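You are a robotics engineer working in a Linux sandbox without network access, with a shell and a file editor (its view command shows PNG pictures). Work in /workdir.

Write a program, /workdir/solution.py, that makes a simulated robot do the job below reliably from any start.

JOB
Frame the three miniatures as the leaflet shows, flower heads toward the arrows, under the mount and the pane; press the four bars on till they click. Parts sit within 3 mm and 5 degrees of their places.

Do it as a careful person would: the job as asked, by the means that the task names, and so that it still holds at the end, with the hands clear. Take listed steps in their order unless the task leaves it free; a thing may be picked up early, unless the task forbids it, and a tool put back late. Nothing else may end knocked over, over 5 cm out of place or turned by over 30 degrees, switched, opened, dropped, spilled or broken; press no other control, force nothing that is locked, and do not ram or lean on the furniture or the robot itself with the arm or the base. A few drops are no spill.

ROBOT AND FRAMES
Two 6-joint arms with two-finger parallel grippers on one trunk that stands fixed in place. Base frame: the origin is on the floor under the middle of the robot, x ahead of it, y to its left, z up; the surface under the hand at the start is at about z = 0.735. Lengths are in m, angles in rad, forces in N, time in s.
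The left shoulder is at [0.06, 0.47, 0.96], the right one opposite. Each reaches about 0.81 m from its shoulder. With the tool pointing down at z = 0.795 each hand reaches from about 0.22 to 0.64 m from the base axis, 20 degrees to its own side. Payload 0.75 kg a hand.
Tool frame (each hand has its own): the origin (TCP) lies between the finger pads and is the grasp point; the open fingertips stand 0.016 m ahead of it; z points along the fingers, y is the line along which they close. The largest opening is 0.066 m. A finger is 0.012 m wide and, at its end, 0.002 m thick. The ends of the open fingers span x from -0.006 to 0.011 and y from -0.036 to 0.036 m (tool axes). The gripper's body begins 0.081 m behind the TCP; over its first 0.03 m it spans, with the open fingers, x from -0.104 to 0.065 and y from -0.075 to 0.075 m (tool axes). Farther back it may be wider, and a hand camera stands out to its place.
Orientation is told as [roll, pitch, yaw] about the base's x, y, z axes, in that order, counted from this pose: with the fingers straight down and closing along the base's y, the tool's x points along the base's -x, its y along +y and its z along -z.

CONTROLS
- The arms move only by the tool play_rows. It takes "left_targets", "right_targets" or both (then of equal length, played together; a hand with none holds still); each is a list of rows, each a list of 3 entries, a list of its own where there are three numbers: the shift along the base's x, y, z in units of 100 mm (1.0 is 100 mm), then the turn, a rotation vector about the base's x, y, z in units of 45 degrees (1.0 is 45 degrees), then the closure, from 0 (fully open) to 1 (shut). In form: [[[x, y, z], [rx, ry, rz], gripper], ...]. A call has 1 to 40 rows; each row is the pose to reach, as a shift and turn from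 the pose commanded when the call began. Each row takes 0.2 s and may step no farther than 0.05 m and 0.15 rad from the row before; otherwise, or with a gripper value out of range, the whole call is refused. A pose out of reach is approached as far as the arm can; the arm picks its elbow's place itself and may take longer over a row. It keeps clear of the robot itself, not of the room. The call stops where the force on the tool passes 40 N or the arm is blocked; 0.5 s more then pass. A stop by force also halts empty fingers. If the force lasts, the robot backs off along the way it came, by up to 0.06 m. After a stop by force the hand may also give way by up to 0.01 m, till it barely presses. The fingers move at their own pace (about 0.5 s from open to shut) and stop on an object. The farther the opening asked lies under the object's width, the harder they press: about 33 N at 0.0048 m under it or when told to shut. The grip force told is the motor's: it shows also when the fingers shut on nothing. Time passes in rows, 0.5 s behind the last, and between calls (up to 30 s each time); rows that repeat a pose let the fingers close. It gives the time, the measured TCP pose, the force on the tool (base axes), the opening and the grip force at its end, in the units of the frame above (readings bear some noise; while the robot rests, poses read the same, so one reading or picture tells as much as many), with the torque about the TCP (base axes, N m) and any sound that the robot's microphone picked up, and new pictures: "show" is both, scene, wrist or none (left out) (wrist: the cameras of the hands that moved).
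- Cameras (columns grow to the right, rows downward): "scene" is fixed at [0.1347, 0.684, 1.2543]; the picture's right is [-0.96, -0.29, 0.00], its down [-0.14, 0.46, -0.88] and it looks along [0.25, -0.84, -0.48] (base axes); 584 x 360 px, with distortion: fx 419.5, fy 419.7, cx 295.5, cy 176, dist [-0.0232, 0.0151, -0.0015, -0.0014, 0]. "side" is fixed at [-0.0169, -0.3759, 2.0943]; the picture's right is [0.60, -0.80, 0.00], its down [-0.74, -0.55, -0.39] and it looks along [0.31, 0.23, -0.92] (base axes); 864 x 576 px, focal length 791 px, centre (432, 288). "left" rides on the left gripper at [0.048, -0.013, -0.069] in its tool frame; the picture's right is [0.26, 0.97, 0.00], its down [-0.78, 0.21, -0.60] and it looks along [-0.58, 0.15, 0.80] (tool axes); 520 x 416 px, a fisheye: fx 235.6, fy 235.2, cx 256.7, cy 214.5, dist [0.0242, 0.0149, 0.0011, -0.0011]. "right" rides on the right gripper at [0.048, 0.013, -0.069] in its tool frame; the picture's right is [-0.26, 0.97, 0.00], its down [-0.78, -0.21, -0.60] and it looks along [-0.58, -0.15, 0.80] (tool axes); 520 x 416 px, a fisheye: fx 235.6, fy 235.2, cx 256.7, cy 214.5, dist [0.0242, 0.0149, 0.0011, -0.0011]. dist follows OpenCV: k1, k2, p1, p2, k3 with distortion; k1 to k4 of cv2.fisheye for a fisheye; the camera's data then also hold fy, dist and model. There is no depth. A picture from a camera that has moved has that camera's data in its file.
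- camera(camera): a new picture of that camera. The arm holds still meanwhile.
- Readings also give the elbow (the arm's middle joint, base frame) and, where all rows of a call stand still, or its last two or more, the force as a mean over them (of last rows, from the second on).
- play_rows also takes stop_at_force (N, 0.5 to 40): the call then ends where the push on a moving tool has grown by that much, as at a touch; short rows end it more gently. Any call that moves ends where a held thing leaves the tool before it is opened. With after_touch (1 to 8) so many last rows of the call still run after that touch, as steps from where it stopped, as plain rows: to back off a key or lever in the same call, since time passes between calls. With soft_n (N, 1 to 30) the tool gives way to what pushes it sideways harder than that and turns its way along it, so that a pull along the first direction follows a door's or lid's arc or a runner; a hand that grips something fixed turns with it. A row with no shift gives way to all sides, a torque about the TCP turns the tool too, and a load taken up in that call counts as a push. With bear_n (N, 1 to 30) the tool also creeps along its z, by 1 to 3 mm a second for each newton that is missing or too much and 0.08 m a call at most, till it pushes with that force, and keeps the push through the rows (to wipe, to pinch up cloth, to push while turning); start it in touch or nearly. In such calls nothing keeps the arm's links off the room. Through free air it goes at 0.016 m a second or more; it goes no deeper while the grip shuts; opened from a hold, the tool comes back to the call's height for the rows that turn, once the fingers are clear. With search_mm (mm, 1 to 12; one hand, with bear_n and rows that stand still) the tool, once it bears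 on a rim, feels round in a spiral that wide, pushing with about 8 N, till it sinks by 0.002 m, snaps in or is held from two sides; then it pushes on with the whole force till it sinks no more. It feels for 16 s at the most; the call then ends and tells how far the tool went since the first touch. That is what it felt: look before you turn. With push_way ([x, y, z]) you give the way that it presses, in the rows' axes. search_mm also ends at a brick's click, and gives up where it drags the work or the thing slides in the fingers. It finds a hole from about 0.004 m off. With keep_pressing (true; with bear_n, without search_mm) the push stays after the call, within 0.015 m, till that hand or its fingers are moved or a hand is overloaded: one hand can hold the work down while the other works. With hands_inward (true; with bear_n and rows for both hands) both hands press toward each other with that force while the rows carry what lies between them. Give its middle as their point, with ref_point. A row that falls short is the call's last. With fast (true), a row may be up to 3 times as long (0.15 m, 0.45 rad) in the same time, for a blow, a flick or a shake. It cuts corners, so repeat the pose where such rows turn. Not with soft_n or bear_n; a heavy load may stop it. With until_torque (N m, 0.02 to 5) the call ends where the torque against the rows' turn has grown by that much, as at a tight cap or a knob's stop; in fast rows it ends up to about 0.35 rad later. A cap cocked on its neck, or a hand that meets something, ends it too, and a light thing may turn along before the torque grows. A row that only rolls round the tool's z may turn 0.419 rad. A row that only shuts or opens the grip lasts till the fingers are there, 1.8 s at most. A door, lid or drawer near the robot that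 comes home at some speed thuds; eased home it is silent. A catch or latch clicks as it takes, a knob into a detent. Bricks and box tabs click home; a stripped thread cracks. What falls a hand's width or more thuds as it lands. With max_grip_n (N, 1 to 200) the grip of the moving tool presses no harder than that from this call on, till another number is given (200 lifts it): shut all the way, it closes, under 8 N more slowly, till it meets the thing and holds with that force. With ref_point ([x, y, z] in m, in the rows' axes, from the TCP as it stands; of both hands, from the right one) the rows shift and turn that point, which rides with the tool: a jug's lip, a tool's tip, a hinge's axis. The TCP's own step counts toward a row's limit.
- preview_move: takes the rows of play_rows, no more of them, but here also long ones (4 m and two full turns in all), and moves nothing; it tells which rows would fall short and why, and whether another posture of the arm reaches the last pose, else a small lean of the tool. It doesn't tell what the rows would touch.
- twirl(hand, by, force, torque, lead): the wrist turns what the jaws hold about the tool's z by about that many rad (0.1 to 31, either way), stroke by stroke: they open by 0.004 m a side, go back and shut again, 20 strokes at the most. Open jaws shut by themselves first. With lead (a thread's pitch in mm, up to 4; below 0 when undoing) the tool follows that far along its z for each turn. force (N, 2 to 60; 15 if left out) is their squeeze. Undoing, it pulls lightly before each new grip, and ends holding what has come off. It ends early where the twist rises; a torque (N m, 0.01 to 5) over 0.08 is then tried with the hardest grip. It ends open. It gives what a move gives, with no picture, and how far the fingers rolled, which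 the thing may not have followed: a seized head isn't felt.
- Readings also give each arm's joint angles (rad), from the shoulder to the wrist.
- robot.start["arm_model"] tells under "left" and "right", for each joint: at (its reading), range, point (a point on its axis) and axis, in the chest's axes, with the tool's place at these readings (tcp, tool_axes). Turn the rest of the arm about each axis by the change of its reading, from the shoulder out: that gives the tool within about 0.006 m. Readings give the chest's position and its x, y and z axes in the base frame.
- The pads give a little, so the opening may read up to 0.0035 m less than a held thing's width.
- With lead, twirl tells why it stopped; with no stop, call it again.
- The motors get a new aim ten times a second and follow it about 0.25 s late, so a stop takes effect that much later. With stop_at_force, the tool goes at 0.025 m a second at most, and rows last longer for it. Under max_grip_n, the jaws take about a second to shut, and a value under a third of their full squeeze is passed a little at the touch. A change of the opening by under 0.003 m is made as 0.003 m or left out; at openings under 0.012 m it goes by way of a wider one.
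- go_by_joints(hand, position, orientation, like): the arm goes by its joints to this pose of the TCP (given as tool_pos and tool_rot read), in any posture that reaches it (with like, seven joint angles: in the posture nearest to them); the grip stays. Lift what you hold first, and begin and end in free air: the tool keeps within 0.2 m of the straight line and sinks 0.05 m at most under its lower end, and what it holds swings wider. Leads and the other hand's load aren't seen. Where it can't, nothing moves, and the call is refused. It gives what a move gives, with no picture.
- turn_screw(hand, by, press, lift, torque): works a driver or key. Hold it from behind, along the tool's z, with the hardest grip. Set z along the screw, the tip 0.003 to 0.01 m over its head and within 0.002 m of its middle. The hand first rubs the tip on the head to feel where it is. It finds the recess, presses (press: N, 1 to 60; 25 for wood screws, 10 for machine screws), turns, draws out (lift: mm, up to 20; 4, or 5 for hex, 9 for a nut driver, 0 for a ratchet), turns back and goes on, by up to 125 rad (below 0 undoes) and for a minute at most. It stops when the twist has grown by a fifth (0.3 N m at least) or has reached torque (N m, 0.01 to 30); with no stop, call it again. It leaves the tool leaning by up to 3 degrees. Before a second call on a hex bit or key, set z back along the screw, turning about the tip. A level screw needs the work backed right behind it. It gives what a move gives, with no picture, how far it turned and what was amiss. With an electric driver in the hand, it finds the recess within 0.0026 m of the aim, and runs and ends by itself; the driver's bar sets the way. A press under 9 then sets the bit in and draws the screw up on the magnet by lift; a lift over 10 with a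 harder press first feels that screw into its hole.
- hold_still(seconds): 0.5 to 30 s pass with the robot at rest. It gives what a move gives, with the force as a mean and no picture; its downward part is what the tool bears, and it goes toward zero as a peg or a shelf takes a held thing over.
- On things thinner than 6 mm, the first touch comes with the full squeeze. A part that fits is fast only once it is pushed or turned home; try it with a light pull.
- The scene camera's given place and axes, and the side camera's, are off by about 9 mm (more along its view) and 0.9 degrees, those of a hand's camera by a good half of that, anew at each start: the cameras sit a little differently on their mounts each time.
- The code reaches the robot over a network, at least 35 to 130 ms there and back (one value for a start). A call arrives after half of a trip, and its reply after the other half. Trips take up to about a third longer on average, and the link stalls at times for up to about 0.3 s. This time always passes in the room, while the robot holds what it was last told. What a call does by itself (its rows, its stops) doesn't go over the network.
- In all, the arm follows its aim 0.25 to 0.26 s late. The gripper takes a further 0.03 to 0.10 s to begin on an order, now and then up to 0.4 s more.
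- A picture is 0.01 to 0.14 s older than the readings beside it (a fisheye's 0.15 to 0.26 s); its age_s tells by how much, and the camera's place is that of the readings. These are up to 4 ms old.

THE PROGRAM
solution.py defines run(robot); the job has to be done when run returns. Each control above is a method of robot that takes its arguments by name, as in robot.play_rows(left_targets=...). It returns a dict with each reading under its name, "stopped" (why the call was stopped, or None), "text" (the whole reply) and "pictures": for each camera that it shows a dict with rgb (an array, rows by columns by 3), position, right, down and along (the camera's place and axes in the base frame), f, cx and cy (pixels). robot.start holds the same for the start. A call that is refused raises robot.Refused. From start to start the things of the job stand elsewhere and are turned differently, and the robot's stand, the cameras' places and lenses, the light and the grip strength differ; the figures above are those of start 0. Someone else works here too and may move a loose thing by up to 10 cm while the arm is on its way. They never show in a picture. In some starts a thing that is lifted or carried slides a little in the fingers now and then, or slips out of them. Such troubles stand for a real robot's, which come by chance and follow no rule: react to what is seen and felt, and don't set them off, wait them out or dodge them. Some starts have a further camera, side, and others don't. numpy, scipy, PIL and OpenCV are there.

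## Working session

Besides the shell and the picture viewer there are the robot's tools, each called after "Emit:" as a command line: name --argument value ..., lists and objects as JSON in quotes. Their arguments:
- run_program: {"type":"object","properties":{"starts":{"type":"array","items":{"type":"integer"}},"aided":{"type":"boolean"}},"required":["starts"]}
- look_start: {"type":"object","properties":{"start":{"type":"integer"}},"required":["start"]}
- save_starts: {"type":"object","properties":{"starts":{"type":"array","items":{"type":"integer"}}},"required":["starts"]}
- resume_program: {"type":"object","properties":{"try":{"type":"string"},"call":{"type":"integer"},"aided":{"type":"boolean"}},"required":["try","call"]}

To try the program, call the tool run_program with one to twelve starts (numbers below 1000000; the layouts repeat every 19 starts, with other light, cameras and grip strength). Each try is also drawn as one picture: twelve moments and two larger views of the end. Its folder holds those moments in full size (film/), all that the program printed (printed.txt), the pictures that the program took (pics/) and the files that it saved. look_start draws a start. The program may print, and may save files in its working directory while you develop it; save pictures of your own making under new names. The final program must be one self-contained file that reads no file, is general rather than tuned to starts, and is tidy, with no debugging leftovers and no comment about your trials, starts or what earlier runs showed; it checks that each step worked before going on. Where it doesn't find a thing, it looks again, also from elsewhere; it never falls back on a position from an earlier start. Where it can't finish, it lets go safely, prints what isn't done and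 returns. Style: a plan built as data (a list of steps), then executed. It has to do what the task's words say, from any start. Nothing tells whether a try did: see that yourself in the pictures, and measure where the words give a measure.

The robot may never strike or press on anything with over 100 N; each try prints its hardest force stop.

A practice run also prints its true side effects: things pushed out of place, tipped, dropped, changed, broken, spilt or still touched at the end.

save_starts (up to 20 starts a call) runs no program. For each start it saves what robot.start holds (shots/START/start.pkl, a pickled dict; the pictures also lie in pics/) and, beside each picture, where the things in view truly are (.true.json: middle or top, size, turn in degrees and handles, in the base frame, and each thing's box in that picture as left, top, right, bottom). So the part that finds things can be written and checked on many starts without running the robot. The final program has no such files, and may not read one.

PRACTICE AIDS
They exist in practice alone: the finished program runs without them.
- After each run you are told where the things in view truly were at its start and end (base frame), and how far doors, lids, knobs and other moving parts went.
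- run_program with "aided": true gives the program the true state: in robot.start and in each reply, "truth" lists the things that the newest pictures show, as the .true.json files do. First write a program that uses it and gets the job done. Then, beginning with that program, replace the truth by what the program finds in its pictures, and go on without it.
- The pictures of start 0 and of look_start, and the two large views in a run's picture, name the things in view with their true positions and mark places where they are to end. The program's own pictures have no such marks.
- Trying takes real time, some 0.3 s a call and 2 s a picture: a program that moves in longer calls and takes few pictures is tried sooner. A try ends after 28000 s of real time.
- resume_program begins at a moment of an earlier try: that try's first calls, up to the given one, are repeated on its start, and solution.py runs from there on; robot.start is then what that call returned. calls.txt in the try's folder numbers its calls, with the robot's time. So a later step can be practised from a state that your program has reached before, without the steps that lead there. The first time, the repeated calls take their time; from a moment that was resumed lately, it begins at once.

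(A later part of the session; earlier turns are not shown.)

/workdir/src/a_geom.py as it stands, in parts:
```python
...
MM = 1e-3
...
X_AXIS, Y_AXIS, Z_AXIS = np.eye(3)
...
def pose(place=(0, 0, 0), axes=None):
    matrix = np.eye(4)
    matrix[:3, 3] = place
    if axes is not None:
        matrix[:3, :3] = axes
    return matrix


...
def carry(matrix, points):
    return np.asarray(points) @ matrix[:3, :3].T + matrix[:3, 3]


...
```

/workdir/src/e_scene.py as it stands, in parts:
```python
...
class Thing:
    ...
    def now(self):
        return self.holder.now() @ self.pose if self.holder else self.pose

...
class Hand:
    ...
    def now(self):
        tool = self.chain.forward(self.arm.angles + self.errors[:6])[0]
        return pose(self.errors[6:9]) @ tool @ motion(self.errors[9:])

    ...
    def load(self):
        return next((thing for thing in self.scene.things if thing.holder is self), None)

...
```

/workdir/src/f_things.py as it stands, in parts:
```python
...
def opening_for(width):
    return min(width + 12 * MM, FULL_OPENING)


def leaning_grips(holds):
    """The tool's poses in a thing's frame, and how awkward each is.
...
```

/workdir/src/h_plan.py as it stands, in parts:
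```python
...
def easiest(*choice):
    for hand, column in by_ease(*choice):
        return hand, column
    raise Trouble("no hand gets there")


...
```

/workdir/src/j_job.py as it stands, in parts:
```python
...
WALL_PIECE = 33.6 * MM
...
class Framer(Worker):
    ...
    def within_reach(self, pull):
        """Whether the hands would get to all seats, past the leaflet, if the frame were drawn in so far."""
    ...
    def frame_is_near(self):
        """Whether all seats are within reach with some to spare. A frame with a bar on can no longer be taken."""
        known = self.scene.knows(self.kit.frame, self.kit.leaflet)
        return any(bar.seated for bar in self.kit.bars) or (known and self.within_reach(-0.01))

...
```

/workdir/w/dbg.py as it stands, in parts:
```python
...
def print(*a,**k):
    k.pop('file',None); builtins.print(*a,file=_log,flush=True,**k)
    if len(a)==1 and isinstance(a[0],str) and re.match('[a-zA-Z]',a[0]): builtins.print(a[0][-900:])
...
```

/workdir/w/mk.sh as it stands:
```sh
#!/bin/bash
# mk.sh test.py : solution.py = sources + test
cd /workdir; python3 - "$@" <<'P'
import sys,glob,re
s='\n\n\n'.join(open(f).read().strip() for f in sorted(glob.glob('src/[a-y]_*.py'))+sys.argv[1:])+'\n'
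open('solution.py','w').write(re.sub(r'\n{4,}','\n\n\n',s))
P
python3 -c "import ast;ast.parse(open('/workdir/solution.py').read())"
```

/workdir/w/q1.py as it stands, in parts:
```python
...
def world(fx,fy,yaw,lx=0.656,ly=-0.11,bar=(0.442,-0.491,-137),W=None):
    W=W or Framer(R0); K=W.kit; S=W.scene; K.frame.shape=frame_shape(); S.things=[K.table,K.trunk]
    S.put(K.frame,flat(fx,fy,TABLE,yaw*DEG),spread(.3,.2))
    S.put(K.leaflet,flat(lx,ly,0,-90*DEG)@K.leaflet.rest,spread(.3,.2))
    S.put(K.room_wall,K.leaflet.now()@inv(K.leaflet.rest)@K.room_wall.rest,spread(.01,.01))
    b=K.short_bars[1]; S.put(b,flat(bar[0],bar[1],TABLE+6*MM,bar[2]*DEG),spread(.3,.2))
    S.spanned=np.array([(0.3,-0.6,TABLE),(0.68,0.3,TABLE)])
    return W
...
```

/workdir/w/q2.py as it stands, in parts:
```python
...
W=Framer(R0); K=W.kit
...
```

```bash
cd /workdir; export OMP_NUM_THREADS=1 OPENBLAS_NUM_THREADS=1; cat w/c7.py; cat w/q2.py | head -20; grep -n "class Leaflet" -A32 src/f_things.py; grep -n "def leaflet_shape" -A16 src/*.py;  grep -n "def frame_shape" -A26 src/*.py; grep -n "def leaning_grips" -A14 src/*.py; grep -n "^LEANS" src/*.py
```

```text
LAST=None
def plant(f):
    K,S=f.kit,f.scene; frame=K.frame; DBG['planted']=True
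    room=K.leaflet.now()[0,3]-carry(frame.now(),frame.shape.hull)[:,0].max()
    away=pose((min(room-.018,.098),-.012,0))
    grips,aw=leaning_grips([(0,np.pi/2,-39*MM,16*MM)]); grips=np.vstack([pose(u*X_AXIS)@grips for u in(-.03,.03)])
    hand,c=easiest(f.hands,np.array([frame.now()@grips,away@frame.now()@grips]),opening_for(WALL_PIECE),S.things,np.tile(aw,2))
    f.grasp(hand,frame,grips[c],WALL_PIECE); start=hand.now()
    f.steer(hand,raised(away@start,MM),free=False); f.jaws(hand,opening_for(WALL_PIECE))
    d=hand.now()@inv(start)@frame.pose; S.put(frame,flat(*d[:2,3],frame.pose[2,3],yaw_of(d)),frame.lying(3,3)); f.lift_off(hand)
    print('planted at %s leaflet %.0f near %s'%((frame.now()[:2,3]*1e3).round(),K.leaflet.now()[0,3]*1e3,f.frame_is_near()))
_mp2=make_plan
def make_plan(f):
    plan=_mp2(f); k=[s.name for s in plan].index('lay the pink miniature in')+1
    return plan[:k]+[Step('plant',lambda:plant(f),lambda:DBG.get('planted'),1)]+plan[k:]
import sys; sys.argv=['x','y']
exec(open('/workdir/w/q1.py').read())
W=Framer(R0); K=W.kit
for k,m in enumerate(K.miniatures): m.seats=(flat(.06*(k-1),0,.0138),)
parts=K.miniatures+[K.mount,K.pane,K.long_bars[0],K.short_bars[0]]
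G={p:leaning_grips(p.holds()) for p in parts}
def least(F,lim):
    out=[]
    for p in parts:
        g,a=G[p]; g=g[a<lim]
        for seat in p.seats[::2]:
            out.append(min(norm(h.chain.wrist(F@seat@g)-h.chain.shoulder,axis=-1).min() for h in W.hands))
    return np.array(out)
def true_frame(S):
    for f in glob.glob(f'/workdir/shots/{S}/pics/*.true.json'):
        d=json.load(open(f)); d=d['things'] if isinstance(d,dict) and 'things' in d else d
        for t in d:
            if 'triple' in t['name']: return t['centre'][0],t['centre'][1],t['yaw']
np.set_printoptions(precision=0)
for S in list(range(19))+[(.555,-.146,-109)]:
26:class Leaflet(Thing):
27-    drawing = drawing_shape()
28-
29-    def by_drawing(self, view, at):
30-        """Its pose in a close picture, by the drawing, which is sought along the sheet. None unless all of it fits."""
31-        starts = [at @ pose(u * X_AXIS) for u in np.arange(-120, 121, 8) * MM]
32-        fit = max((view.fit(self.drawing, start, spread(4, 0.5)) for start in starts), key=lambda fit: fit.merit)
33-        likeness = view.likenesses(self.drawing, fit.pose, ())[1]
34-        return fit.pose if fit.share > 0.9 and (likeness > 0.5).sum() > 0.78 * len(self.drawing.points) else None
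35-
36-    def hues(self, view, at):
37-        """For each window of the drawing from above, how much it shows of each flower's hue."""
38-        inks = [view.ink(at @ pose(window), 5 * MM)[1].mean(0) for window in DRAWN_WINDOWS]
39-        return np.array(inks) @ np.array(list(FLOWER_HUES.values())).T
40-
41-    def recognised(self, view, fit, sides):
42-        index, likeness = view.likenesses(self.shape, fit.pose, ())
43-        drawn = self.shape.outline @ DARK > 0
44-        found = (likeness[drawn[index]] > 0.7).sum() / drawn.sum()
45-        return fit.pose if fit.error < 0.36 and sides[2] > 0.5 and found > 0.7 else None
46-
47-
48-@dataclass(eq=False)
49-class Part(Thing):
50-    """A thing that goes into the frame.
51-
52-    `seats` are its places there, `rims` the heights above them of what it has to slip past, and `proud` is how
53-    far above them it is let go. It is `seated` once it was seen there, where a picture tells its height to within
54-    `vague`, and `fast` once it is in for good: from then on it counts as a piece of the frame, to which it adds
55-    the shape `inlaid`. `patience` counts down the attempts to take it up where it lies. While it lies `astray`,
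56-    it is best taken by its middle.
57-    """
58-    inlaid: Shape = None
src/b_shapes.py:191:def leaflet_shape(u=210.0, v=305.0):
src/b_shapes.py-192-    """The leaflet's sheet with its drawing from above: u runs to the right and v up from the middle of its foot."""
src/b_shapes.py-193-    shape = Shape()
src/b_shapes.py-194-    shape.box(-u, u, 0, v, -60, 0)
src/b_shapes.py-195-    shape.rim(-u, u, 2, v / 2, 0, BRIGHT, step=6, sides="uUv")
src/b_shapes.py-196-    shape.rim(*DRAWN_FRAME, 0, DARK)
src/b_shapes.py-197-    return shape.done()
src/b_shapes.py-198-
src/b_shapes.py-199-
src/b_shapes.py-200-def drawing_shape(half=7.4):
src/b_shapes.py-201-    """The leaflet's drawing from above with its three windows, in its place on the sheet."""
src/b_shapes.py-202-    shape = Shape()
src/b_shapes.py-203-    shape.rim(*DRAWN_FRAME, 0, DARK)
src/b_shapes.py-204-    for u, v, _ in DRAWN_WINDOWS / MM:
src/b_shapes.py-205-        shape.rim(u - half, u + half, v - half, v + half, 0, BRIGHT, step=2)
src/b_shapes.py-206-    return shape.done()
src/b_shapes.py-207-
src/b_shapes.py:106:def frame_shape(length=112.35, width=47.15, wall=25.0, floor=13.8, spacer=19.4, rebate_u=96.0, rebate_v=31.0,
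src/b_shapes.py-107-                pitch=60.0, notch=13.2, pocket=21.9, label=19.9, label_z=14.0, arrow=12.35, base=1.7, tip=16.05):
src/b_shapes.py-108-    """The frame: u runs to the right, v toward the arrows' tips, z up from the table."""
src/b_shapes.py-109-    shape = Shape(firm=0.8)
src/b_shapes.py-110-    shape.box(-length, length, -width, width, 0, floor)
src/b_shapes.py-111-    middles = (-pitch, 0, pitch)
src/b_shapes.py-112-    cuts = [-length] + [middle + side * notch for middle in middles for side in (-1, 1)] + [length]
src/b_shapes.py-113-    for side, outer, inner in ((-1, "v", "V"), (1, "V", "v")):
src/b_shapes.py-114-        v0, v1 = sorted((side * rebate_v, side * width))
src/b_shapes.py-115-        for u0, u1 in zip(cuts[::2], cuts[1::2]):
src/b_shapes.py-116-            shape.box(u0, u1, v0, v1, floor, wall)
src/b_shapes.py-117-            shape.rim(u0, u1, v0, v1, wall, DARK, BRIGHT, wall, sides=outer)
src/b_shapes.py-118-            shape.rim(max(u0, -rebate_u), min(u1, rebate_u), v0, v1, wall, DARK, BRIGHT, wall - spacer, sides=inner)
src/b_shapes.py-119-            shape.rim(u0, u1, v0, v1, wall, UNSEEN, BRIGHT, wall - floor,
src/b_shapes.py-120-                      sides="u" * (u0 > -length) + "U" * (u1 < length))
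src/b_shapes.py-121-        v0, v1 = sorted((side * pocket, side * rebate_v))
src/b_shapes.py-122-        for middle in middles:
src/b_shapes.py-123-            shape.rim(middle - notch, middle + notch, -width, width, floor, DARK, BRIGHT, floor, sides=outer)
src/b_shapes.py-124-            for way, free in ((-1, "U"), (1, "u")):
src/b_shapes.py-125-                u0, u1 = sorted((middle + way * notch, middle + way * pocket))
src/b_shapes.py-126-                shape.box(u0, u1, v0, v1, floor, spacer)
src/b_shapes.py-127-                shape.rim(u0, u1, v0, v1, spacer, BRIGHT, BRIGHT, spacer - floor, sides=free)
src/b_shapes.py-128-                shape.rim(u0, u1, v0, v1, spacer, UNSEEN, BRIGHT, spacer - floor, sides=inner)
src/b_shapes.py-129-    for side, outer, inner in ((-1, "u", "U"), (1, "U", "u")):
src/b_shapes.py-130-        u0, u1 = sorted((side * rebate_u, side * length))
src/b_shapes.py-131-        shape.box(u0, u1, -rebate_v, rebate_v, floor, wall)
src/b_shapes.py-132-        shape.rim(u0, u1, -width, width, wall, DARK, BRIGHT, wall, sides=outer)
src/f_things.py:12:def leaning_grips(holds):
src/f_things.py-13-    """The tool's poses in a thing's frame, and how awkward each is.
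src/f_things.py-14-
src/f_things.py-15-    Each hold has an awkwardness, a yaw, an offset along the jaws and a height for the fingertips.
src/f_things.py-16-    """
src/f_things.py-17-    grips, costs = [], []
src/f_things.py-18-    for (cost, yaw, offset, tips), flip, lean in itertools.product(holds, (0, np.pi), LEANS):
src/f_things.py-19-        axes = leaning_down(yaw + flip, lean)
src/f_things.py-20-        place = carry(flat(0, 0, 0, yaw), [offset, 0, tips + 5 * MM * abs(np.sin(lean))])
src/f_things.py-21-        grips.append(pose(place - axes @ FINGERTIPS, axes))
src/f_things.py-22-        costs.append(cost + (lean / (20 * DEG if lean > 0 else 10 * DEG)) ** 2)
src/f_things.py-23-    return np.array(grips), np.array(costs)
src/f_things.py-24-
src/f_things.py-25-
src/f_things.py-26-class Leaflet(Thing):
src/f_things.py:3:LEANS = np.arange(-20, 36, 5) * DEG
```

```bash
cd /workdir; ls shots | head -50; python3 - <<'P'
import json,glob
for s in range(19):
    fs=glob.glob(f'shots/{s}/pics/*.true.json')+glob.glob(f'shots/{s}/*.true.json')
    T={}
    for f in fs:
        d=json.load(open(f))
        for t in (d if isinstance(d,list) else d.get('things',[])):
            T[t.get('name')]=t
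    if s==0: print(list(T)); print({k:v for k,v in T.items() if 'leaf' in k or 'frame' in k})
P
```

```text
0
1
10
11
12
124
13
14
15
16
17
18
19
2
215
218
256
257
272
274
275
276
278
280
281
283
286
3
301
304
305
306
308
309
4
5
6
7
8
9
['triple picture frame', 'pink cosmos miniature', 'purple agapanthus miniature', 'yellow daisy miniature', 'green window mount', 'clear pane', 'long frame bar', 'short frame bar', 'board for frame bars', 'leaflet', 'board for pictures']
{'triple picture frame': {'name': 'triple picture frame', 'centre': [0.453, -0.128, 0.751], 'size': [0.225, 0.095, 0.031], 'yaw': -82.0, 'tilt': 0, 'foot_top_z': [0.735, 0.766], 'box': [70, 122, 191, 189]}, 'long frame bar': {'name': 'long frame bar', 'centre': [0.454, -0.428, 0.747], 'size': [0.225, 0.021, 0.013], 'yaw': -97.0, 'tilt': 0, 'foot_top_z': [0.741, 0.754], 'box': [-18, 109, 64, 173]}, 'short frame bar': {'name': 'short frame bar', 'centre': [0.338, -0.13, 0.741], 'size': [0.021, 0.052, 0.013], 'yaw': 25.0, 'tilt': 0, 'foot_top_z': [0.735, 0.748], 'box': [113, 85, 148, 109]}, 'board for frame bars': {'name': 'board for frame bars', 'centre': [0.429, -0.425, 0.738], 'size': [0.28, 0.25, 0.006], 'yaw': -97.0, 'tilt': 0, 'foot_top_z': [0.735, 0.741], 'box': [-25, 33, 98, 189]}, 'leaflet': {'name': 'leaflet', 'centre': [0.672, -0.135, 0.882], 'size': [0.42, 0.121, 0.295], 'yaw': -90.0, 'tilt': 0, 'foot_top_z': [0.735, 1.03], 'box': [7, 219, 227, 371]}}
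```

```bash
cd /workdir; export OMP_NUM_THREADS=1 OPENBLAS_NUM_THREADS=1; python3 - <<'P'
import json,glob
for s in range(19):
    T={}
    for f in glob.glob(f'shots/{s}/pics/*.true.json'):
        d=json.load(open(f))
        for t in (d if isinstance(d,list) else d.get('things',[])): T[t['name']]=t
    F,L=T.get('triple picture frame'),T.get('leaflet')
    print(s,F and (F['centre'][:2],F['yaw']),L and (L['centre'][:2],L['yaw']))
P
cat > w/q9.py <<'P'
import sys; sys.argv=['x','y']
exec(open('/workdir/w/q2.py').read().split("np.set_printoptions(precision=0)")[0])
print('rest',K.leaflet.rest[:3,3])
for lx in (.54,.58,.61,.64):
 for g in (.003,.02,.04):
  row=[]
  for y in (-.22,-.12,-.06,.0,.06,.12,.17):
    cell=''
    for yaw in (-105,-90,-75):
        world(0.4,y,yaw,lx=lx,ly=y*.6,W=W)
        x=0.4+K.leaflet.now()[0,3]-carry(K.frame.now(),K.frame.shape.hull)[:,0].max()-g
        world(x,y,yaw,lx=lx,ly=y*.6,W=W)
        if W.frame_is_near(): cell+=' .   '; continue
        need=next((p for p in np.arange(-.005,.15,.005) if W.within_reach(p)),9)
        grips,aw=leaning_grips([(0,np.pi/2,-39*MM,16*MM)]); grips=np.vstack([pose(u*X_AXIS)@grips for u in(-.03,.03)])
        try: easiest(W.hands,np.array([K.frame.now()@grips,pose(-(need+.05)*X_AXIS)@K.frame.now()@grips]),opening_for(WALL_PIECE),W.scene.things,np.tile(aw,2)); cell+=' p%-3.0f'%(need*1e3)
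        except Trouble: cell+=' X%-3.0f'%(need*1e3)
    row.append(cell)
  print(lx,'%.3f'%g,'%.3f'%x,'|'.join(row),flush=True)
P
time python3 w/q9.py
```

```text
0 ([0.453, -0.128], -82.0) ([0.672, -0.135], -90.0)
1 ([0.404, -0.03], -85.0) ([0.622, -0.035], -90.0)
2 ([0.416, -0.122], -86.0) ([0.624, -0.365], -90.0)
3 ([0.52, -0.135], -90.0) ([0.722, -0.135], -90.0)
4 ([0.496, -0.025], -92.0) ([0.666, -0.045], -88.0)
5 ([0.412, -0.073], -91.0) ([0.624, -0.315], -90.0)
6 ([0.501, -0.076], -96.0) ([0.722, -0.085], -90.0)
7 ([0.473, 0.077], -95.0) ([0.672, 0.065], -90.0)
8 ([0.395, 0.066], -88.0) ([0.622, 0.065], -90.0)
9 ([0.344, 0.055], -98.0) ([0.574, -0.165], -90.0)
10 ([0.361, 0.064], -94.0) ([0.559, 0.083], -90.0)
11 ([0.491, -0.13], -107.0) ([0.716, -0.11], -90.0)
12 ([0.445, -0.088], -82.0) ([0.624, -0.315], -90.0)
13 ([0.464, -0.032], -88.0) ([0.672, -0.035], -90.0)
14 ([0.47, 0.065], -90.0) ([0.672, 0.065], -90.0)
15 ([0.405, 0.017], -76.0) ([0.609, -0.008], -90.0)
16 ([0.588, -0.03], -89.0) ([0.766, -0.018], -90.0)
17 ([0.434, -0.127], -98.0) ([0.624, -0.365], -90.0)
18 ([0.484, 0.025], -88.0) ([0.662, 0.019], -91.0)
rest [0.   0.   0.74]
0.54 0.003 0.462  .    p45  .   | .    p45  .   | .    p45  .   | .    p45  .   | .    p45  .   | .    p45  .   | p0   p45  .   
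0.54 0.020 0.445  .    p25  .   | .    p25  .   | .    p25  .   | .    p25  .   | .    p25  .   | .    p25  .   | .    p25  .   
0.54 0.040 0.425  .    p5   .   | .    p5   .   | .    p5   .   | .    p5   .   | .    p5   .   | .    p5   .   | .    p5   .   
0.58 0.003 0.502  .    p45  p0  | .    p45  p-5 | .    p45  .   | .    p45  .   | .    p45  .   | p-5  p45  .   | p10  p45  .   
0.58 0.020 0.485  .    p25  .   | .    p25  .   | .    p25  .   | .    p30  .   | .    p25  .   | .    p25  .   | p-5  p25  .   
0.58 0.040 0.465  .    p5   .   | .    p5   .   | .    p5   .   | .    p10  .   | .    p5   .   | .    p5   .   | .    p5   .   
0.61 0.003 0.532  .    p45  p10 | p5   p45  p25 | .    p45  .   | .    p50  .   | .    p45  .   | p25  p45  p5  | p20  p45  .   
0.61 0.020 0.515  .    p25  .   | .    p25  p10 | .    p25  .   | .    p35  .   | .    p25  .   | p10  p25  .   | p0   p25  .   
0.61 0.040 0.495  .    p5   .   | .    p5   .   | .    p5   .   | .    p15  .   | .    p5   .   | .    p5   .   | .    p5   .   
0.64 0.003 0.562  .    p45  p20 | p35  p45  p45 | p0   p50  p10 | .    p60  .   | p10  p50  p0  | p45  p45  p35 | p30  p45  p5  
0.64 0.020 0.545  .    p25  p0  | p20  p25  p30 | .    p30  .   | .    p45  .   | .    p30  .   | p30  p25  p20 | p15  p25  .   
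0.64 0.040 0.525  .    p5   .   | p0   p5   p10 | .    p10  .   | .    p25  .   | .    p10  .   | p10  p5   p0  | p-5  p5   .   
real	1m11.802s
user	1m11.614s
sys	0m0.104s
```

```bash
cd /workdir; w/mk.sh; cp solution.py w/final_055.py; md5sum solution.py; rm -rf w/old16; cp -r src w/old16; python3 -m pyflakes solution.py 2>/dev/null | head
```

```text
b684e58ba8a73f97ca4f79bdf507e31c  solution.py
```

Emit:
run_program --starts '[360,361,362,363,364,365,366,367,368,369,370,371]'

```text
start 360: the program ran to its end; ended at 968 s after 810 calls; force stops 0; side effects: none; picture: runs/055_start360/film.png
truly, at the start (base frame, m): triple picture frame middle [0.484, 0.026, 0.751], turned -88.0 degrees; pink cosmos miniature middle [0.334, 0.225, 0.749], turned -91.0 degrees; purple agapanthus miniature middle [0.337, 0.385, 0.749], turned -91.0 degrees; yellow daisy miniature middle [0.336, 0.305, 0.749], turned -91.0 degrees; green window mount middle [0.421, 0.303, 0.75], turned -91.0 degrees; clear pane middle [0.511, 0.301, 0.75], turned -91.0 degrees; long frame bar middle [0.578, -0.309, 0.747], turned -53.0 degrees; long frame bar middle [0.462, -0.248, 0.747], turned -89.0 degrees; short frame bar middle [0.341, 0.051, 0.741], turned 168.0 degrees; short frame bar middle [0.397, -0.348, 0.747], turned 85.0 degrees; board for pictures middle [0.421, 0.303, 0.742], turned -91.0 degrees; board for frame bars middle [0.437, -0.248, 0.738], turned -89.0 degrees; leaflet middle [0.662, 0.019, 0.882], turned -91.0 degrees
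truly, at the end (base frame, m): triple picture frame middle [0.484, 0.025, 0.751], turned -89.0 degrees; pink cosmos miniature middle [0.484, 0.086, 0.752], turned -89.0 degrees; purple agapanthus miniature middle [0.483, 0.026, 0.752], turned -89.0 degrees; yellow daisy miniature middle [0.485, -0.034, 0.752], turned -89.0 degrees; green window mount middle [0.484, 0.025, 0.756], turned -89.0 degrees; clear pane middle [0.484, 0.026, 0.758], turned 91.0 degrees; long frame bar middle [0.521, 0.026, 0.767], turned 91.0 degrees; long frame bar middle [0.447, 0.025, 0.767], turned -89.0 degrees; short frame bar middle [0.482, 0.127, 0.767], turned 92.0 degrees; short frame bar middle [0.486, -0.077, 0.767], turned 91.0 degrees; board for pictures middle [0.421, 0.303, 0.742], turned -91.0 degrees; board for frame bars middle [0.437, -0.248, 0.738], turned -89.0 degrees
lay the purple miniature in: the purple miniature slipped out of the left hand
lay the pane in: the pane slipped out of the left hand
feel that the pane lies flat: the pane is not in the frame
Done.

start 361: the program ran to its end; ended at 826 s after 713 calls; force stops 0; side effects: none; picture: runs/055_start361/film.png
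truly, at the start (base frame, m): triple picture frame middle [0.453, -0.128, 0.751], turned -82.0 degrees; pink cosmos miniature middle [0.368, 0.078, 0.749], turned -83.0 degrees; purple agapanthus miniature middle [0.348, 0.237, 0.749], turned -83.0 degrees; yellow daisy miniature middle [0.358, 0.157, 0.749], turned -83.0 degrees; green window mount middle [0.442, 0.168, 0.75], turned -83.0 degrees; clear pane middle [0.532, 0.179, 0.75], turned -83.0 degrees; long frame bar middle [0.557, -0.261, 0.746], turned -92.0 degrees; long frame bar middle [0.454, -0.428, 0.747], turned -97.0 degrees; short frame bar middle [0.684, -0.451, 0.741], turned -102.0 degrees; short frame bar middle [0.338, -0.13, 0.741], turned 25.0 degrees; board for frame bars middle [0.429, -0.425, 0.738], turned -97.0 degrees; board for pictures middle [0.442, 0.168, 0.742], turned -83.0 degrees; leaflet middle [0.672, -0.135, 0.882], turned -90.0 degrees; leaflet middle [0.674, -0.365, 1.417], turned -90.0 degrees
truly, at the end (base frame, m): triple picture frame middle [0.456, -0.125, 0.751], turned -81.0 degrees; pink cosmos miniature middle [0.448, -0.066, 0.752], turned -81.0 degrees; purple agapanthus miniature middle [0.456, -0.125, 0.752], turned -82.0 degrees; yellow daisy miniature middle [0.465, -0.185, 0.752], turned -82.0 degrees; green window mount middle [0.457, -0.125, 0.756], turned -82.0 degrees; clear pane middle [0.455, -0.126, 0.758], turned -81.0 degrees; long frame bar middle [0.493, -0.12, 0.767], turned -81.0 degrees; long frame bar middle [0.42, -0.131, 0.767], turned -81.0 degrees; short frame bar middle [0.441, -0.025, 0.767], turned -81.0 degrees; short frame bar middle [0.472, -0.226, 0.767], turned 98.0 degrees; board for frame bars middle [0.429, -0.425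, 0.738], turned -97.0 degrees; board for pictures middle [0.442, 0.168, 0.742], turned -83.0 degrees
Done.

start 362: the program ran to its end; ended at 648 s after 614 calls; force stops 0; side effects: none; picture: runs/055_start362/film.png
truly, at the start (base frame, m): triple picture frame middle [0.404, -0.031, 0.751], turned -85.0 degrees; pink cosmos miniature middle [0.327, 0.172, 0.749], turned -83.0 degrees; purple agapanthus miniature middle [0.309, 0.331, 0.749], turned -83.0 degrees; yellow daisy miniature middle [0.318, 0.252, 0.749], turned -83.0 degrees; green window mount middle [0.402, 0.262, 0.75], turned -83.0 degrees; clear pane middle [0.492, 0.272, 0.75], turned -83.0 degrees; long frame bar middle [0.496, -0.154, 0.746], turned 89.0 degrees; long frame bar middle [0.4, -0.317, 0.747], turned -96.0 degrees; short frame bar middle [0.293, -0.298, 0.747], turned 72.0 degrees; short frame bar middle [0.277, -0.182, 0.747], turned -142.0 degrees; board for pictures middle [0.402, 0.262, 0.742], turned -83.0 degrees; leaflet middle [0.622, -0.035, 0.882], turned -90.0 degrees; board for frame bars middle [0.375, -0.315, 0.738], turned -96.0 degrees
truly, at the end (base frame, m): triple picture frame middle [0.405, -0.028, 0.751], turned -84.0 degrees; pink cosmos miniature middle [0.399, 0.032, 0.752], turned -84.0 degrees; purple agapanthus miniature middle [0.405, -0.028, 0.752], turned -84.0 degrees; yellow daisy miniature middle [0.41, -0.087, 0.752], turned -84.0 degrees; green window mount middle [0.405, -0.028, 0.756], turned -85.0 degrees; clear pane middle [0.405, -0.029, 0.758], turned -85.0 degrees; long frame bar middle [0.368, -0.031, 0.767], turned 96.0 degrees; long frame bar middle [0.442, -0.024, 0.767], turned 96.0 degrees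; short frame bar middle [0.395, 0.074, 0.767], turned -84.0 degrees; short frame bar middle [0.415, -0.129, 0.767], turned -85.0 degrees; board for frame bars middle [0.375, -0.315, 0.738], turned -96.0 degrees; board for pictures middle [0.402, 0.262, 0.742], turned -83.0 degrees
lay the purple miniature in: the purple miniature slipped out of the left hand
lay the pane in: the pane slid in the jaws
lay the pane in: the pane slid in the jaws
lay the second long bar in: the second long bar slid in the jaws
lay the second short bar in: the second short bar slid in the jaws
Done.

start 363: the program ran to its end; ended at 601 s after 593 calls; force stops 0; side effects: none; picture: runs/055_start363/film.png
truly, at the start (base frame, m): triple picture frame middle [0.416, -0.122, 0.751], turned -86.0 degrees; pink cosmos miniature middle [0.306, 0.08, 0.749], turned -89.0 degrees; purple agapanthus miniature middle [0.302, 0.24, 0.749], turned -89.0 degrees; yellow daisy miniature middle [0.304, 0.16, 0.749], turned -89.0 degrees; green window mount middle [0.389, 0.162, 0.75], turned -89.0 degrees; clear pane middle [0.479, 0.164, 0.75], turned -89.0 degrees; long frame bar middle [0.553, -0.5, 0.746], turned -129.0 degrees; long frame bar middle [0.425, -0.438, 0.747], turned -93.0 degrees; short frame bar middle [0.289, -0.076, 0.741], turned -170.0 degrees; short frame bar middle [0.323, -0.3, 0.747], turned 102.0 degrees; board for pictures middle [0.389, 0.162, 0.742], turned -89.0 degrees; leaflet middle [0.616, -0.132, 0.882], turned -91.0 degrees; board for frame bars middle [0.4, -0.437, 0.738], turned -93.0 degrees; leaflet middle [0.624, -0.365, 1.417], turned -90.0 degrees
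truly, at the end (base frame, m): triple picture frame middle [0.419, -0.117, 0.751], turned -86.0 degrees; pink cosmos miniature middle [0.414, -0.057, 0.752], turned -86.0 degrees; purple agapanthus miniature middle [0.419, -0.118, 0.752], turned -86.0 degrees; yellow daisy miniature middle [0.423, -0.178, 0.752], turned -86.0 degrees; green window mount middle [0.419, -0.117, 0.756], turned -86.0 degrees; clear pane middle [0.419, -0.118, 0.758], turned -85.0 degrees; long frame bar middle [0.382, -0.12, 0.767], turned -86.0 degrees; long frame bar middle [0.456, -0.115, 0.767], turned -86.0 degrees; short frame bar middle [0.426, -0.219, 0.767], turned -85.0 degrees; short frame bar middle [0.412, -0.016, 0.767], turned -86.0 degrees; board for frame bars middle [0.4, -0.437, 0.738], turned -93.0 degrees; board for pictures middle [0.389, 0.162, 0.742], turned -89.0 degrees
Done.

start 364: the program ran to its end; ended at 741 s after 725 calls; force stops 0; side effects: none; picture: runs/055_start364/film.png
truly, at the start (base frame, m): triple picture frame middle [0.52, -0.135, 0.751], turned -90.0 degrees; pink cosmos miniature middle [0.403, 0.057, 0.749], turned -86.0 degrees; purple agapanthus miniature middle [0.392, 0.217, 0.749], turned -86.0 degrees; yellow daisy miniature middle [0.397, 0.137, 0.749], turned -86.0 degrees; green window mount middle [0.482, 0.143, 0.75], turned -86.0 degrees; clear pane middle [0.572, 0.149, 0.75], turned -86.0 degrees; long frame bar middle [0.573, -0.42, 0.747], turned -89.0 degrees; long frame bar middle [0.513, -0.42, 0.747], turned -89.0 degrees; short frame bar middle [0.613, -0.191, 0.741], turned 80.0 degrees; short frame bar middle [0.408, -0.098, 0.741], turned 149.0 degrees; board for pictures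 middle [0.482, 0.143, 0.742], turned -86.0 degrees; board for frame bars middle [0.489, -0.421, 0.738], turned -89.0 degrees; leaflet middle [0.722, -0.135, 0.882], turned -90.0 degrees; leaflet middle [0.724, -0.365, 1.417], turned -90.0 degrees
truly, at the end (base frame, m): triple picture frame middle [0.52, -0.134, 0.751], turned -90.0 degrees; pink cosmos miniature middle [0.52, -0.075, 0.752], turned -90.0 degrees; purple agapanthus miniature middle [0.52, -0.135, 0.752], turned -90.0 degrees; yellow daisy miniature middle [0.521, -0.195, 0.752], turned -89.0 degrees; green window mount middle [0.52, -0.135, 0.756], turned -90.0 degrees; clear pane middle [0.52, -0.135, 0.758], turned -90.0 degrees; long frame bar middle [0.557, -0.134, 0.767], turned -90.0 degrees; long frame bar middle [0.483, -0.135, 0.767], turned -90.0 degrees; short frame bar middle [0.52, -0.032, 0.767], turned 91.0 degrees; short frame bar middle [0.521, -0.236, 0.767], turned 90.0 degrees; board for frame bars middle [0.489, -0.421, 0.738], turned -89.0 degrees
lay the first short bar in: the first short bar slid in the jaws
lay the first short bar in: the first short bar slid in the jaws
Done.

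start 365: the program ran to its end; ended at 691 s after 650 calls; force stops 0; side effects: none; picture: runs/055_start365/film.png
truly, at the start (base frame, m): triple picture frame middle [0.496, -0.025, 0.751], turned -92.0 degrees; pink cosmos miniature middle [0.37, 0.168, 0.749], turned -87.0 degrees; purple agapanthus miniature middle [0.362, 0.328, 0.749], turned -87.0 degrees; yellow daisy miniature middle [0.366, 0.248, 0.749], turned -87.0 degrees; green window mount middle [0.451, 0.252, 0.75], turned -87.0 degrees; clear pane middle [0.541, 0.257, 0.75], turned -87.0 degrees; long frame bar middle [0.543, -0.378, 0.747], turned -93.0 degrees; long frame bar middle [0.477, -0.33, 0.747], turned -87.0 degrees; short frame bar middle [0.33, -0.137, 0.741], turned 35.0 degrees; short frame bar middle [0.395, -0.092, 0.741], turned 141.0 degrees; board for frame bars middle [0.452, -0.331, 0.738], turned -87.0 degrees; leaflet middle [0.666, -0.045, 0.882], turned -88.0 degrees; board for pictures middle [0.451, 0.252, 0.742], turned -87.0 degrees
truly, at the end (base frame, m): triple picture frame middle [0.493, -0.024, 0.751], turned -91.0 degrees; pink cosmos miniature middle [0.495, 0.036, 0.752], turned -91.0 degrees; purple agapanthus miniature middle [0.492, -0.023, 0.752], turned -91.0 degrees; yellow daisy miniature middle [0.492, -0.084, 0.752], turned -91.0 degrees; green window mount middle [0.493, -0.024, 0.756], turned -91.0 degrees; clear pane middle [0.492, -0.023, 0.758], turned -91.0 degrees; long frame bar middle [0.53, -0.025, 0.767], turned -91.0 degrees; long frame bar middle [0.456, -0.023, 0.767], turned 89.0 degrees; short frame bar middle [0.491, -0.126, 0.767], turned 89.0 degrees; short frame bar middle [0.495, 0.078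, 0.767], turned 89.0 degrees; board for frame bars middle [0.452, -0.331, 0.738], turned -87.0 degrees; board for pictures middle [0.451, 0.252, 0.742], turned -87.0 degrees
Done.

start 366: the program ran to its end; ended at 705 s after 624 calls; force stops 0; side effects: none; picture: runs/055_start366/film.png
truly, at the start (base frame, m): triple picture frame middle [0.412, -0.073, 0.751], turned -91.0 degrees; pink cosmos miniature middle [0.31, 0.134, 0.749], turned -94.0 degrees; purple agapanthus miniature middle [0.322, 0.293, 0.749], turned -94.0 degrees; yellow daisy miniature middle [0.316, 0.214, 0.749], turned -94.0 degrees; green window mount middle [0.401, 0.207, 0.75], turned -94.0 degrees; clear pane middle [0.491, 0.2, 0.75], turned -94.0 degrees; long frame bar middle [0.244, -0.378, 0.741], turned 89.0 degrees; long frame bar middle [0.425, -0.37, 0.747], turned -90.0 degrees; short frame bar middle [0.532, -0.37, 0.745], turned -172.0 degrees; short frame bar middle [0.364, -0.287, 0.747], turned -81.0 degrees; board for pictures middle [0.401, 0.207, 0.742], turned -94.0 degrees; board for frame bars middle [0.4, -0.37, 0.738], turned -90.0 degrees; leaflet middle [0.615, -0.081, 0.882], turned -89.0 degrees; leaflet middle [0.624, -0.315, 1.417], turned -90.0 degrees
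truly, at the end (base frame, m): triple picture frame middle [0.411, -0.073, 0.751], turned -92.0 degrees; pink cosmos miniature middle [0.414, -0.012, 0.752], turned -92.0 degrees; purple agapanthus miniature middle [0.411, -0.073, 0.752], turned -92.0 degrees; yellow daisy miniature middle [0.408, -0.133, 0.752], turned -92.0 degrees; green window mount middle [0.411, -0.073, 0.756], turned -92.0 degrees; clear pane middle [0.41, -0.074, 0.758], turned -92.0 degrees; long frame bar middle [0.448, -0.074, 0.767], turned -92.0 degrees; long frame bar middle [0.374, -0.071, 0.767], turned -92.0 degrees; short frame bar middle [0.415, 0.029, 0.767], turned 88.0 degrees; short frame bar middle [0.407, -0.175, 0.767], turned 88.0 degrees; board for frame bars middle [0.4, -0.37, 0.738], turned -90.0 degrees; board for pictures middle [0.401, 0.207, 0.742], turned -94.0 degrees
lay the first short bar in: the first short bar slid in the jaws
lay the first short bar in: the first short bar slid in the jaws
lay the first short bar in: the first short bar slid in the jaws
Done.

start 367: the program ran to its end; ended at 826 s after 729 calls; force stops 0; side effects: none; picture: runs/055_start367/film.png
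truly, at the start (base frame, m): triple picture frame middle [0.501, -0.076, 0.751], turned -96.0 degrees; pink cosmos miniature middle [0.428, 0.127, 0.749], turned -86.0 degrees; purple agapanthus miniature middle [0.416, 0.287, 0.749], turned -86.0 degrees; yellow daisy miniature middle [0.422, 0.207, 0.749], turned -86.0 degrees; green window mount middle [0.507, 0.213, 0.75], turned -86.0 degrees; clear pane middle [0.597, 0.22, 0.75], turned -86.0 degrees; long frame bar middle [0.604, -0.431, 0.747], turned -127.0 degrees; long frame bar middle [0.508, -0.378, 0.747], turned -92.0 degrees; short frame bar middle [0.403, -0.395, 0.747], turned -131.0 degrees; short frame bar middle [0.604, -0.156, 0.741], turned 101.0 degrees; board for frame bars middle [0.484, -0.377, 0.738], turned -92.0 degrees; board for pictures middle [0.507, 0.213, 0.742], turned -86.0 degrees; leaflet middle [0.722, -0.085, 0.882], turned -90.0 degrees
truly, at the end (base frame, m): triple picture frame middle [0.5, -0.074, 0.751], turned -94.0 degrees; pink cosmos miniature middle [0.504, -0.014, 0.752], turned -94.0 degrees; purple agapanthus miniature middle [0.499, -0.074, 0.752], turned -94.0 degrees; yellow daisy miniature middle [0.495, -0.133, 0.752], turned -95.0 degrees; green window mount middle [0.499, -0.073, 0.756], turned -94.0 degrees; clear pane middle [0.501, -0.074, 0.758], turned -94.0 degrees; long frame bar middle [0.537, -0.077, 0.767], turned -94.0 degrees; long frame bar middle [0.463, -0.071, 0.767], turned 86.0 degrees; short frame bar middle [0.508, 0.028, 0.767], turned 86.0 degrees; short frame bar middle [0.492, -0.175, 0.767], turned 86.0 degrees; board for frame bars middle [0.484, -0.377, 0.738], turned -92.0 degrees; board for pictures middle [0.507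, 0.213, 0.742], turned -86.0 degrees
lay the purple miniature in: the purple miniature is not where it was
lay the purple miniature in: the purple miniature slipped out of the right hand
lay the yellow miniature in: the yellow miniature slipped out of the left hand
lay the yellow miniature in: the yellow miniature lies otherwise than it seemed from afar
lay the second long bar in: the second long bar slipped out of the right hand
Done.

start 368: the program ran to its end; ended at 696 s after 578 calls; force stops 0; side effects: none; picture: runs/055_start368/film.png
truly, at the start (base frame, m): triple picture frame middle [0.473, 0.077, 0.751], turned -95.0 degrees; pink cosmos miniature middle [0.38, 0.283, 0.749], turned -85.0 degrees; purple agapanthus miniature middle [0.366, 0.442, 0.749], turned -85.0 degrees; yellow daisy miniature middle [0.373, 0.363, 0.749], turned -85.0 degrees; green window mount middle [0.458, 0.37, 0.75], turned -85.0 degrees; clear pane middle [0.547, 0.377, 0.75], turned -85.0 degrees; long frame bar middle [0.617, -0.18, 0.746], turned -179.0 degrees; long frame bar middle [0.475, -0.22, 0.747], turned -90.0 degrees; short frame bar middle [0.307, -0.222, 0.745], turned 113.0 degrees; short frame bar middle [0.324, 0.022, 0.741], turned 156.0 degrees; board for pictures middle [0.458, 0.37, 0.742], turned -85.0 degrees; board for frame bars middle [0.45, -0.22, 0.738], turned -90.0 degrees; leaflet middle [0.672, 0.065, 0.882], turned -90.0 degrees
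truly, at the end (base frame, m): triple picture frame middle [0.474, 0.076, 0.751], turned -96.0 degrees; pink cosmos miniature middle [0.481, 0.135, 0.752], turned -96.0 degrees; purple agapanthus miniature middle [0.474, 0.076, 0.752], turned -96.0 degrees; yellow daisy miniature middle [0.469, 0.016, 0.752], turned -96.0 degrees; green window mount middle [0.474, 0.076, 0.756], turned 84.0 degrees; clear pane middle [0.474, 0.076, 0.758], turned -96.0 degrees; long frame bar middle [0.511, 0.073, 0.767], turned -96.0 degrees; long frame bar middle [0.437, 0.08, 0.767], turned -96.0 degrees; short frame bar middle [0.464, -0.025, 0.767], turned -97.0 degrees; short frame bar middle [0.484, 0.178, 0.767], turned -96.0 degrees; board for pictures middle [0.458, 0.37, 0.742], turned -85.0 degrees; board for frame bars middle [0.45, -0.22, 0.738], turned -90.0 degrees
Done.

start 369: the program ran to its end; ended at 778 s after 767 calls; force stops 0; side effects: none; picture: runs/055_start369/film.png
truly, at the start (base frame, m): triple picture frame middle [0.395, 0.066, 0.751], turned -88.0 degrees; pink cosmos miniature middle [0.308, 0.275, 0.749], turned -85.0 degrees; purple agapanthus miniature middle [0.293, 0.435, 0.749], turned -85.0 degrees; yellow daisy miniature middle [0.301, 0.355, 0.749], turned -85.0 degrees; green window mount middle [0.385, 0.363, 0.75], turned -85.0 degrees; clear pane middle [0.475, 0.371, 0.75], turned -85.0 degrees; long frame bar middle [0.248, -0.218, 0.741], turned 92.0 degrees; long frame bar middle [0.425, -0.22, 0.747], turned -90.0 degrees; short frame bar middle [0.48, -0.104, 0.747], turned -123.0 degrees; short frame bar middle [0.498, -0.198, 0.747], turned 100.0 degrees; board for frame bars middle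 [0.4, -0.22, 0.738], turned -90.0 degrees; leaflet middle [0.622, 0.065, 0.882], turned -90.0 degrees; board for pictures middle [0.385, 0.363, 0.742], turned -85.0 degrees
truly, at the end (base frame, m): triple picture frame middle [0.401, 0.06, 0.751], turned -89.0 degrees; pink cosmos miniature middle [0.399, 0.12, 0.752], turned -89.0 degrees; purple agapanthus miniature middle [0.4, 0.06, 0.752], turned -88.0 degrees; yellow daisy miniature middle [0.403, 0.0, 0.752], turned -88.0 degrees; green window mount middle [0.401, 0.059, 0.756], turned 91.0 degrees; clear pane middle [0.4, 0.06, 0.758], turned 91.0 degrees; long frame bar middle [0.364, 0.059, 0.767], turned 91.0 degrees; long frame bar middle [0.438, 0.061, 0.767], turned -89.0 degrees; short frame bar middle [0.403, -0.042, 0.767], turned -89.0 degrees; short frame bar middle [0.398, 0.162, 0.767], turned -89.0 degrees; board for pictures middle [0.385, 0.363, 0.742], turned -85.0 degrees; board for frame bars middle [0.4, -0.22, 0.738], turned -90.0 degrees
lay the first short bar in: the first short bar slid in the jaws
lay the second short bar in: the second short bar slid in the jaws
lay the second short bar in: the second short bar slid in the jaws
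lay the second short bar in: the second short bar slid in the jaws
Done.

start 370: the program ran to its end; ended at 831 s after 767 calls; force stops 0; side effects: none; picture: runs/055_start370/film.png
truly, at the start (base frame, m): triple picture frame middle [0.344, 0.055, 0.751], turned -98.0 degrees; pink cosmos miniature middle [0.253, 0.272, 0.749], turned -90.0 degrees; purple agapanthus miniature middle [0.253, 0.432, 0.749], turned -90.0 degrees; yellow daisy miniature middle [0.253, 0.352, 0.749], turned -90.0 degrees; green window mount middle [0.338, 0.352, 0.75], turned -90.0 degrees; clear pane middle [0.428, 0.352, 0.75], turned -90.0 degrees; long frame bar middle [0.422, -0.224, 0.747], turned -86.0 degrees; long frame bar middle [0.362, -0.228, 0.747], turned -86.0 degrees; short frame bar middle [0.461, 0.045, 0.741], turned 67.0 degrees; short frame bar middle [0.226, -0.227, 0.747], turned 125.0 degrees; board for pictures middle [0.338, 0.352, 0.742], turned -90.0 degrees; leaflet middle [0.57, 0.059, 0.882], turned -90.0 degrees; board for frame bars middle [0.337, -0.23, 0.738], turned -86.0 degrees; leaflet middle [0.574, -0.165, 1.417], turned -90.0 degrees
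truly, at the end (base frame, m): triple picture frame middle [0.346, 0.054, 0.751], turned -98.0 degrees; pink cosmos miniature middle [0.354, 0.113, 0.752], turned -98.0 degrees; purple agapanthus miniature middle [0.346, 0.054, 0.752], turned -98.0 degrees; yellow daisy miniature middle [0.338, -0.006, 0.752], turned -98.0 degrees; green window mount middle [0.345, 0.054, 0.756], turned -98.0 degrees; clear pane middle [0.345, 0.055, 0.758], turned -98.0 degrees; long frame bar middle [0.382, 0.049, 0.767], turned 82.0 degrees; long frame bar middle [0.309, 0.059, 0.767], turned 82.0 degrees; short frame bar middle [0.359, 0.155, 0.767], turned 83.0 degrees; short frame bar middle [0.332, -0.047, 0.767], turned -98.0 degrees; board for pictures middle [0.338, 0.352, 0.742], turned -90.0 degrees; board for frame bars middle [0.337, -0.23, 0.738], turned -86.0 degrees
lay the second long bar in: the second long bar is not where it was
Done.

start 371: the program ran to its end; ended at 826 s after 744 calls; force stops 0; side effects: none; picture: runs/055_start371/film.png
truly, at the start (base frame, m): triple picture frame middle [0.361, 0.064, 0.751], turned -94.0 degrees; pink cosmos miniature middle [0.23, 0.281, 0.749], turned -96.0 degrees; purple agapanthus miniature middle [0.247, 0.44, 0.749], turned -96.0 degrees; yellow daisy miniature middle [0.239, 0.36, 0.749], turned -96.0 degrees; green window mount middle [0.323, 0.352, 0.75], turned -96.0 degrees; clear pane middle [0.413, 0.342, 0.75], turned -96.0 degrees; long frame bar middle [0.519, -0.287, 0.745], turned -63.0 degrees; long frame bar middle [0.373, -0.238, 0.747], turned -88.0 degrees; short frame bar middle [0.459, 0.014, 0.741], turned -16.0 degrees; short frame bar middle [0.322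, -0.175, 0.747], turned -33.0 degrees; board for pictures middle [0.323, 0.352, 0.742], turned -96.0 degrees; leaflet middle [0.559, 0.083, 0.882], turned -90.0 degrees; board for frame bars middle [0.349, -0.239, 0.738], turned -88.0 degrees
truly, at the end (base frame, m): triple picture frame middle [0.366, 0.063, 0.751], turned -95.0 degrees; pink cosmos miniature middle [0.371, 0.123, 0.752], turned -95.0 degrees; purple agapanthus miniature middle [0.365, 0.064, 0.752], turned -95.0 degrees; yellow daisy miniature middle [0.361, 0.004, 0.752], turned -95.0 degrees; green window mount middle [0.366, 0.064, 0.756], turned -95.0 degrees; clear pane middle [0.365, 0.064, 0.758], turned -95.0 degrees; long frame bar middle [0.403, 0.06, 0.767], turned 85.0 degrees; long frame bar middle [0.329, 0.066, 0.767], turned 85.0 degrees; short frame bar middle [0.375, 0.165, 0.767], turned 85.0 degrees; short frame bar middle [0.357, -0.038, 0.767], turned -95.0 degrees; board for pictures middle [0.323, 0.352, 0.742], turned -96.0 degrees; board for frame bars middle [0.349, -0.239, 0.738], turned -88.0 degrees
lay the second long bar in: the right hand has no clear way to its goal
lay the second long bar in: the right hand has no clear way to its goal
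Done.
```

```bash
cd /workdir; md5sum solution.py; cat > w/chk055.py <<'P'
import numpy as np
# frame, pink, purple, yellow, mount, pane, long, long, short, short : x y z yaw (mm, deg)
E={
360:"484 25 751 -89;484 86 752 -89;483 26 752 -89;485 -34 752 -89;484 25 756 -89;484 26 758 91;521 26 767 91;447 25 767 -89;482 127 767 92;486 -77 767 91",
361:"456 -125 751 -81;448 -66 752 -81;456 -125 752 -82;465 -185 752 -82;457 -125 756 -82;455 -126 758 -81;493 -120 767 -81;420 -131 767 -81;441 -25 767 -81;472 -226 767 98",
362:"405 -28 751 -84;399 32 752 -84;405 -28 752 -84;410 -87 752 -84;405 -28 756 -85;405 -29 758 -85;368 -31 767 96;442 -24 767 96;395 74 767 -84;415 -129 767 -85",
363:"419 -117 751 -86;414 -57 752 -86;419 -118 752 -86;423 -178 752 -86;419 -117 756 -86;419 -118 758 -85;382 -120 767 -86;456 -115 767 -86;426 -219 767 -85;412 -16 767 -86",
364:"520 -134 751 -90;520 -75 752 -90;520 -135 752 -90;521 -195 752 -89;520 -135 756 -90;520 -135 758 -90;557 -134 767 -90;483 -135 767 -90;520 -32 767 91;521 -236 767 90",
365:"493 -24 751 -91;495 36 752 -91;492 -23 752 -91;492 -84 752 -91;493 -24 756 -91;492 -23 758 -91;530 -25 767 -91;456 -23 767 89;491 -126 767 89;495 78 767 89",
366:"411 -73 751 -92;414 -12 752 -92;411 -73 752 -92;408 -133 752 -92;411 -73 756 -92;410 -74 758 -92;448 -74 767 -92;374 -71 767 -92;415 29 767 88;407 -175 767 88",
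367:"500 -74 751 -94;504 -14 752 -94;499 -74 752 -94;495 -133 752 -95;499 -73 756 -94;501 -74 758 -94;537 -77 767 -94;463 -71 767 86;508 28 767 86;492 -175 767 86",
368:"474 76 751 -96;481 135 752 -96;474 76 752 -96;469 16 752 -96;474 76 756 84;474 76 758 -96;511 73 767 -96;437 80 767 -96;464 -25 767 -97;484 178 767 -96",
369:"401 60 751 -89;399 120 752 -89;400 60 752 -88;403 0 752 -88;401 59 756 91;400 60 758 91;364 59 767 91;438 61 767 -89;403 -42 767 -89;398 162 767 -89",
370:"346 54 751 -98;354 113 752 -98;346 54 752 -98;338 -6 752 -98;345 54 756 -98;345 55 758 -98;382 49 767 82;309 59 767 82;359 155 767 83;332 -47 767 -98",
371:"366 63 751 -95;371 123 752 -95;365 64 752 -95;361 4 752 -95;366 64 756 -95;365 64 758 -95;403 60 767 85;329 66 767 85;375 165 767 85;357 -38 767 -95"}
S=[[(-60,0)],[(0,0)],[(60,0)],[(0,0)],[(0,0)],*[[(0,37),(0,-37)]]*2,*[[(102,0),(-102,0)]]*2]; Z=[752]*3+[756,758]+[767]*4
for s,t in E.items():
    A=np.array([r.split() for r in t.split(';')],float); F=A[0]; c,n=np.cos(np.radians(F[3])),np.sin(np.radians(F[3]))
    L=(A[1:,:2]-F[:2])@np.array([[c,-n],[n,c]])
    d=[min(np.hypot(*(l-q)) for q in Q) for l,Q in zip(L,S)]
    a=[abs((y-F[3]+p/2)%p-p/2) for y,p in zip(A[1:,3],[360]*3+[180]*6)]
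    print(s,'worst %.1f mm %.0f deg'%(max(d),max(a)),'heights',(A[1:,2]==Z).all(),'bars on 4 sides',L[5,1]*L[6,1]<0 and L[7,0]*L[8,0]<0)
P
python3 w/chk055.py; for s in $(seq 360 371); do echo -n "$s clicks: "; grep -ci click runs/055_start$s/calls.txt; done; ls runs/055_start360 runs/055_start360/film; grep -n "snaps" src/d_arm.py
```

```text
b684e58ba8a73f97ca4f79bdf507e31c  solution.py
360 worst 1.5 mm 1 deg heights True bars on 4 sides True
361 worst 1.4 mm 1 deg heights True bars on 4 sides True
362 worst 1.4 mm 1 deg heights True bars on 4 sides True
363 worst 1.2 mm 1 deg heights True bars on 4 sides True
364 worst 1.4 mm 1 deg heights True bars on 4 sides True
365 worst 1.4 mm 0 deg heights True bars on 4 sides True
366 worst 1.4 mm 0 deg heights True bars on 4 sides True
367 worst 1.4 mm 1 deg heights True bars on 4 sides True
368 worst 1.3 mm 1 deg heights True bars on 4 sides True
369 worst 1.2 mm 1 deg heights True bars on 4 sides True
370 worst 1.4 mm 1 deg heights True bars on 4 sides True
371 worst 1.4 mm 0 deg heights True bars on 4 sides True
360 clicks: 0
361 clicks: 0
362 clicks: 0
363 clicks: 0
364 clicks: 0
365 clicks: 0
366 clicks: 0
367 clicks: 0
368 clicks: 0
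369 clicks: 0
370 clicks: 0
371 clicks: 0
runs/055_start360:
calls.txt
film
film.png
pics
printed.txt
solution.py

runs/055_start360/film:
00_0s.png
01_34s.png
02_106s.png
03_137s.png
04_178s.png
05_249s.png
06_308s.png
07_428s.png
08_539s.png
09_668s.png
10_916s.png
11_968s.png
82:        self.closure, self.snaps = 0.0, 0
93:        self.snaps += "snap" in reply["text"]
```

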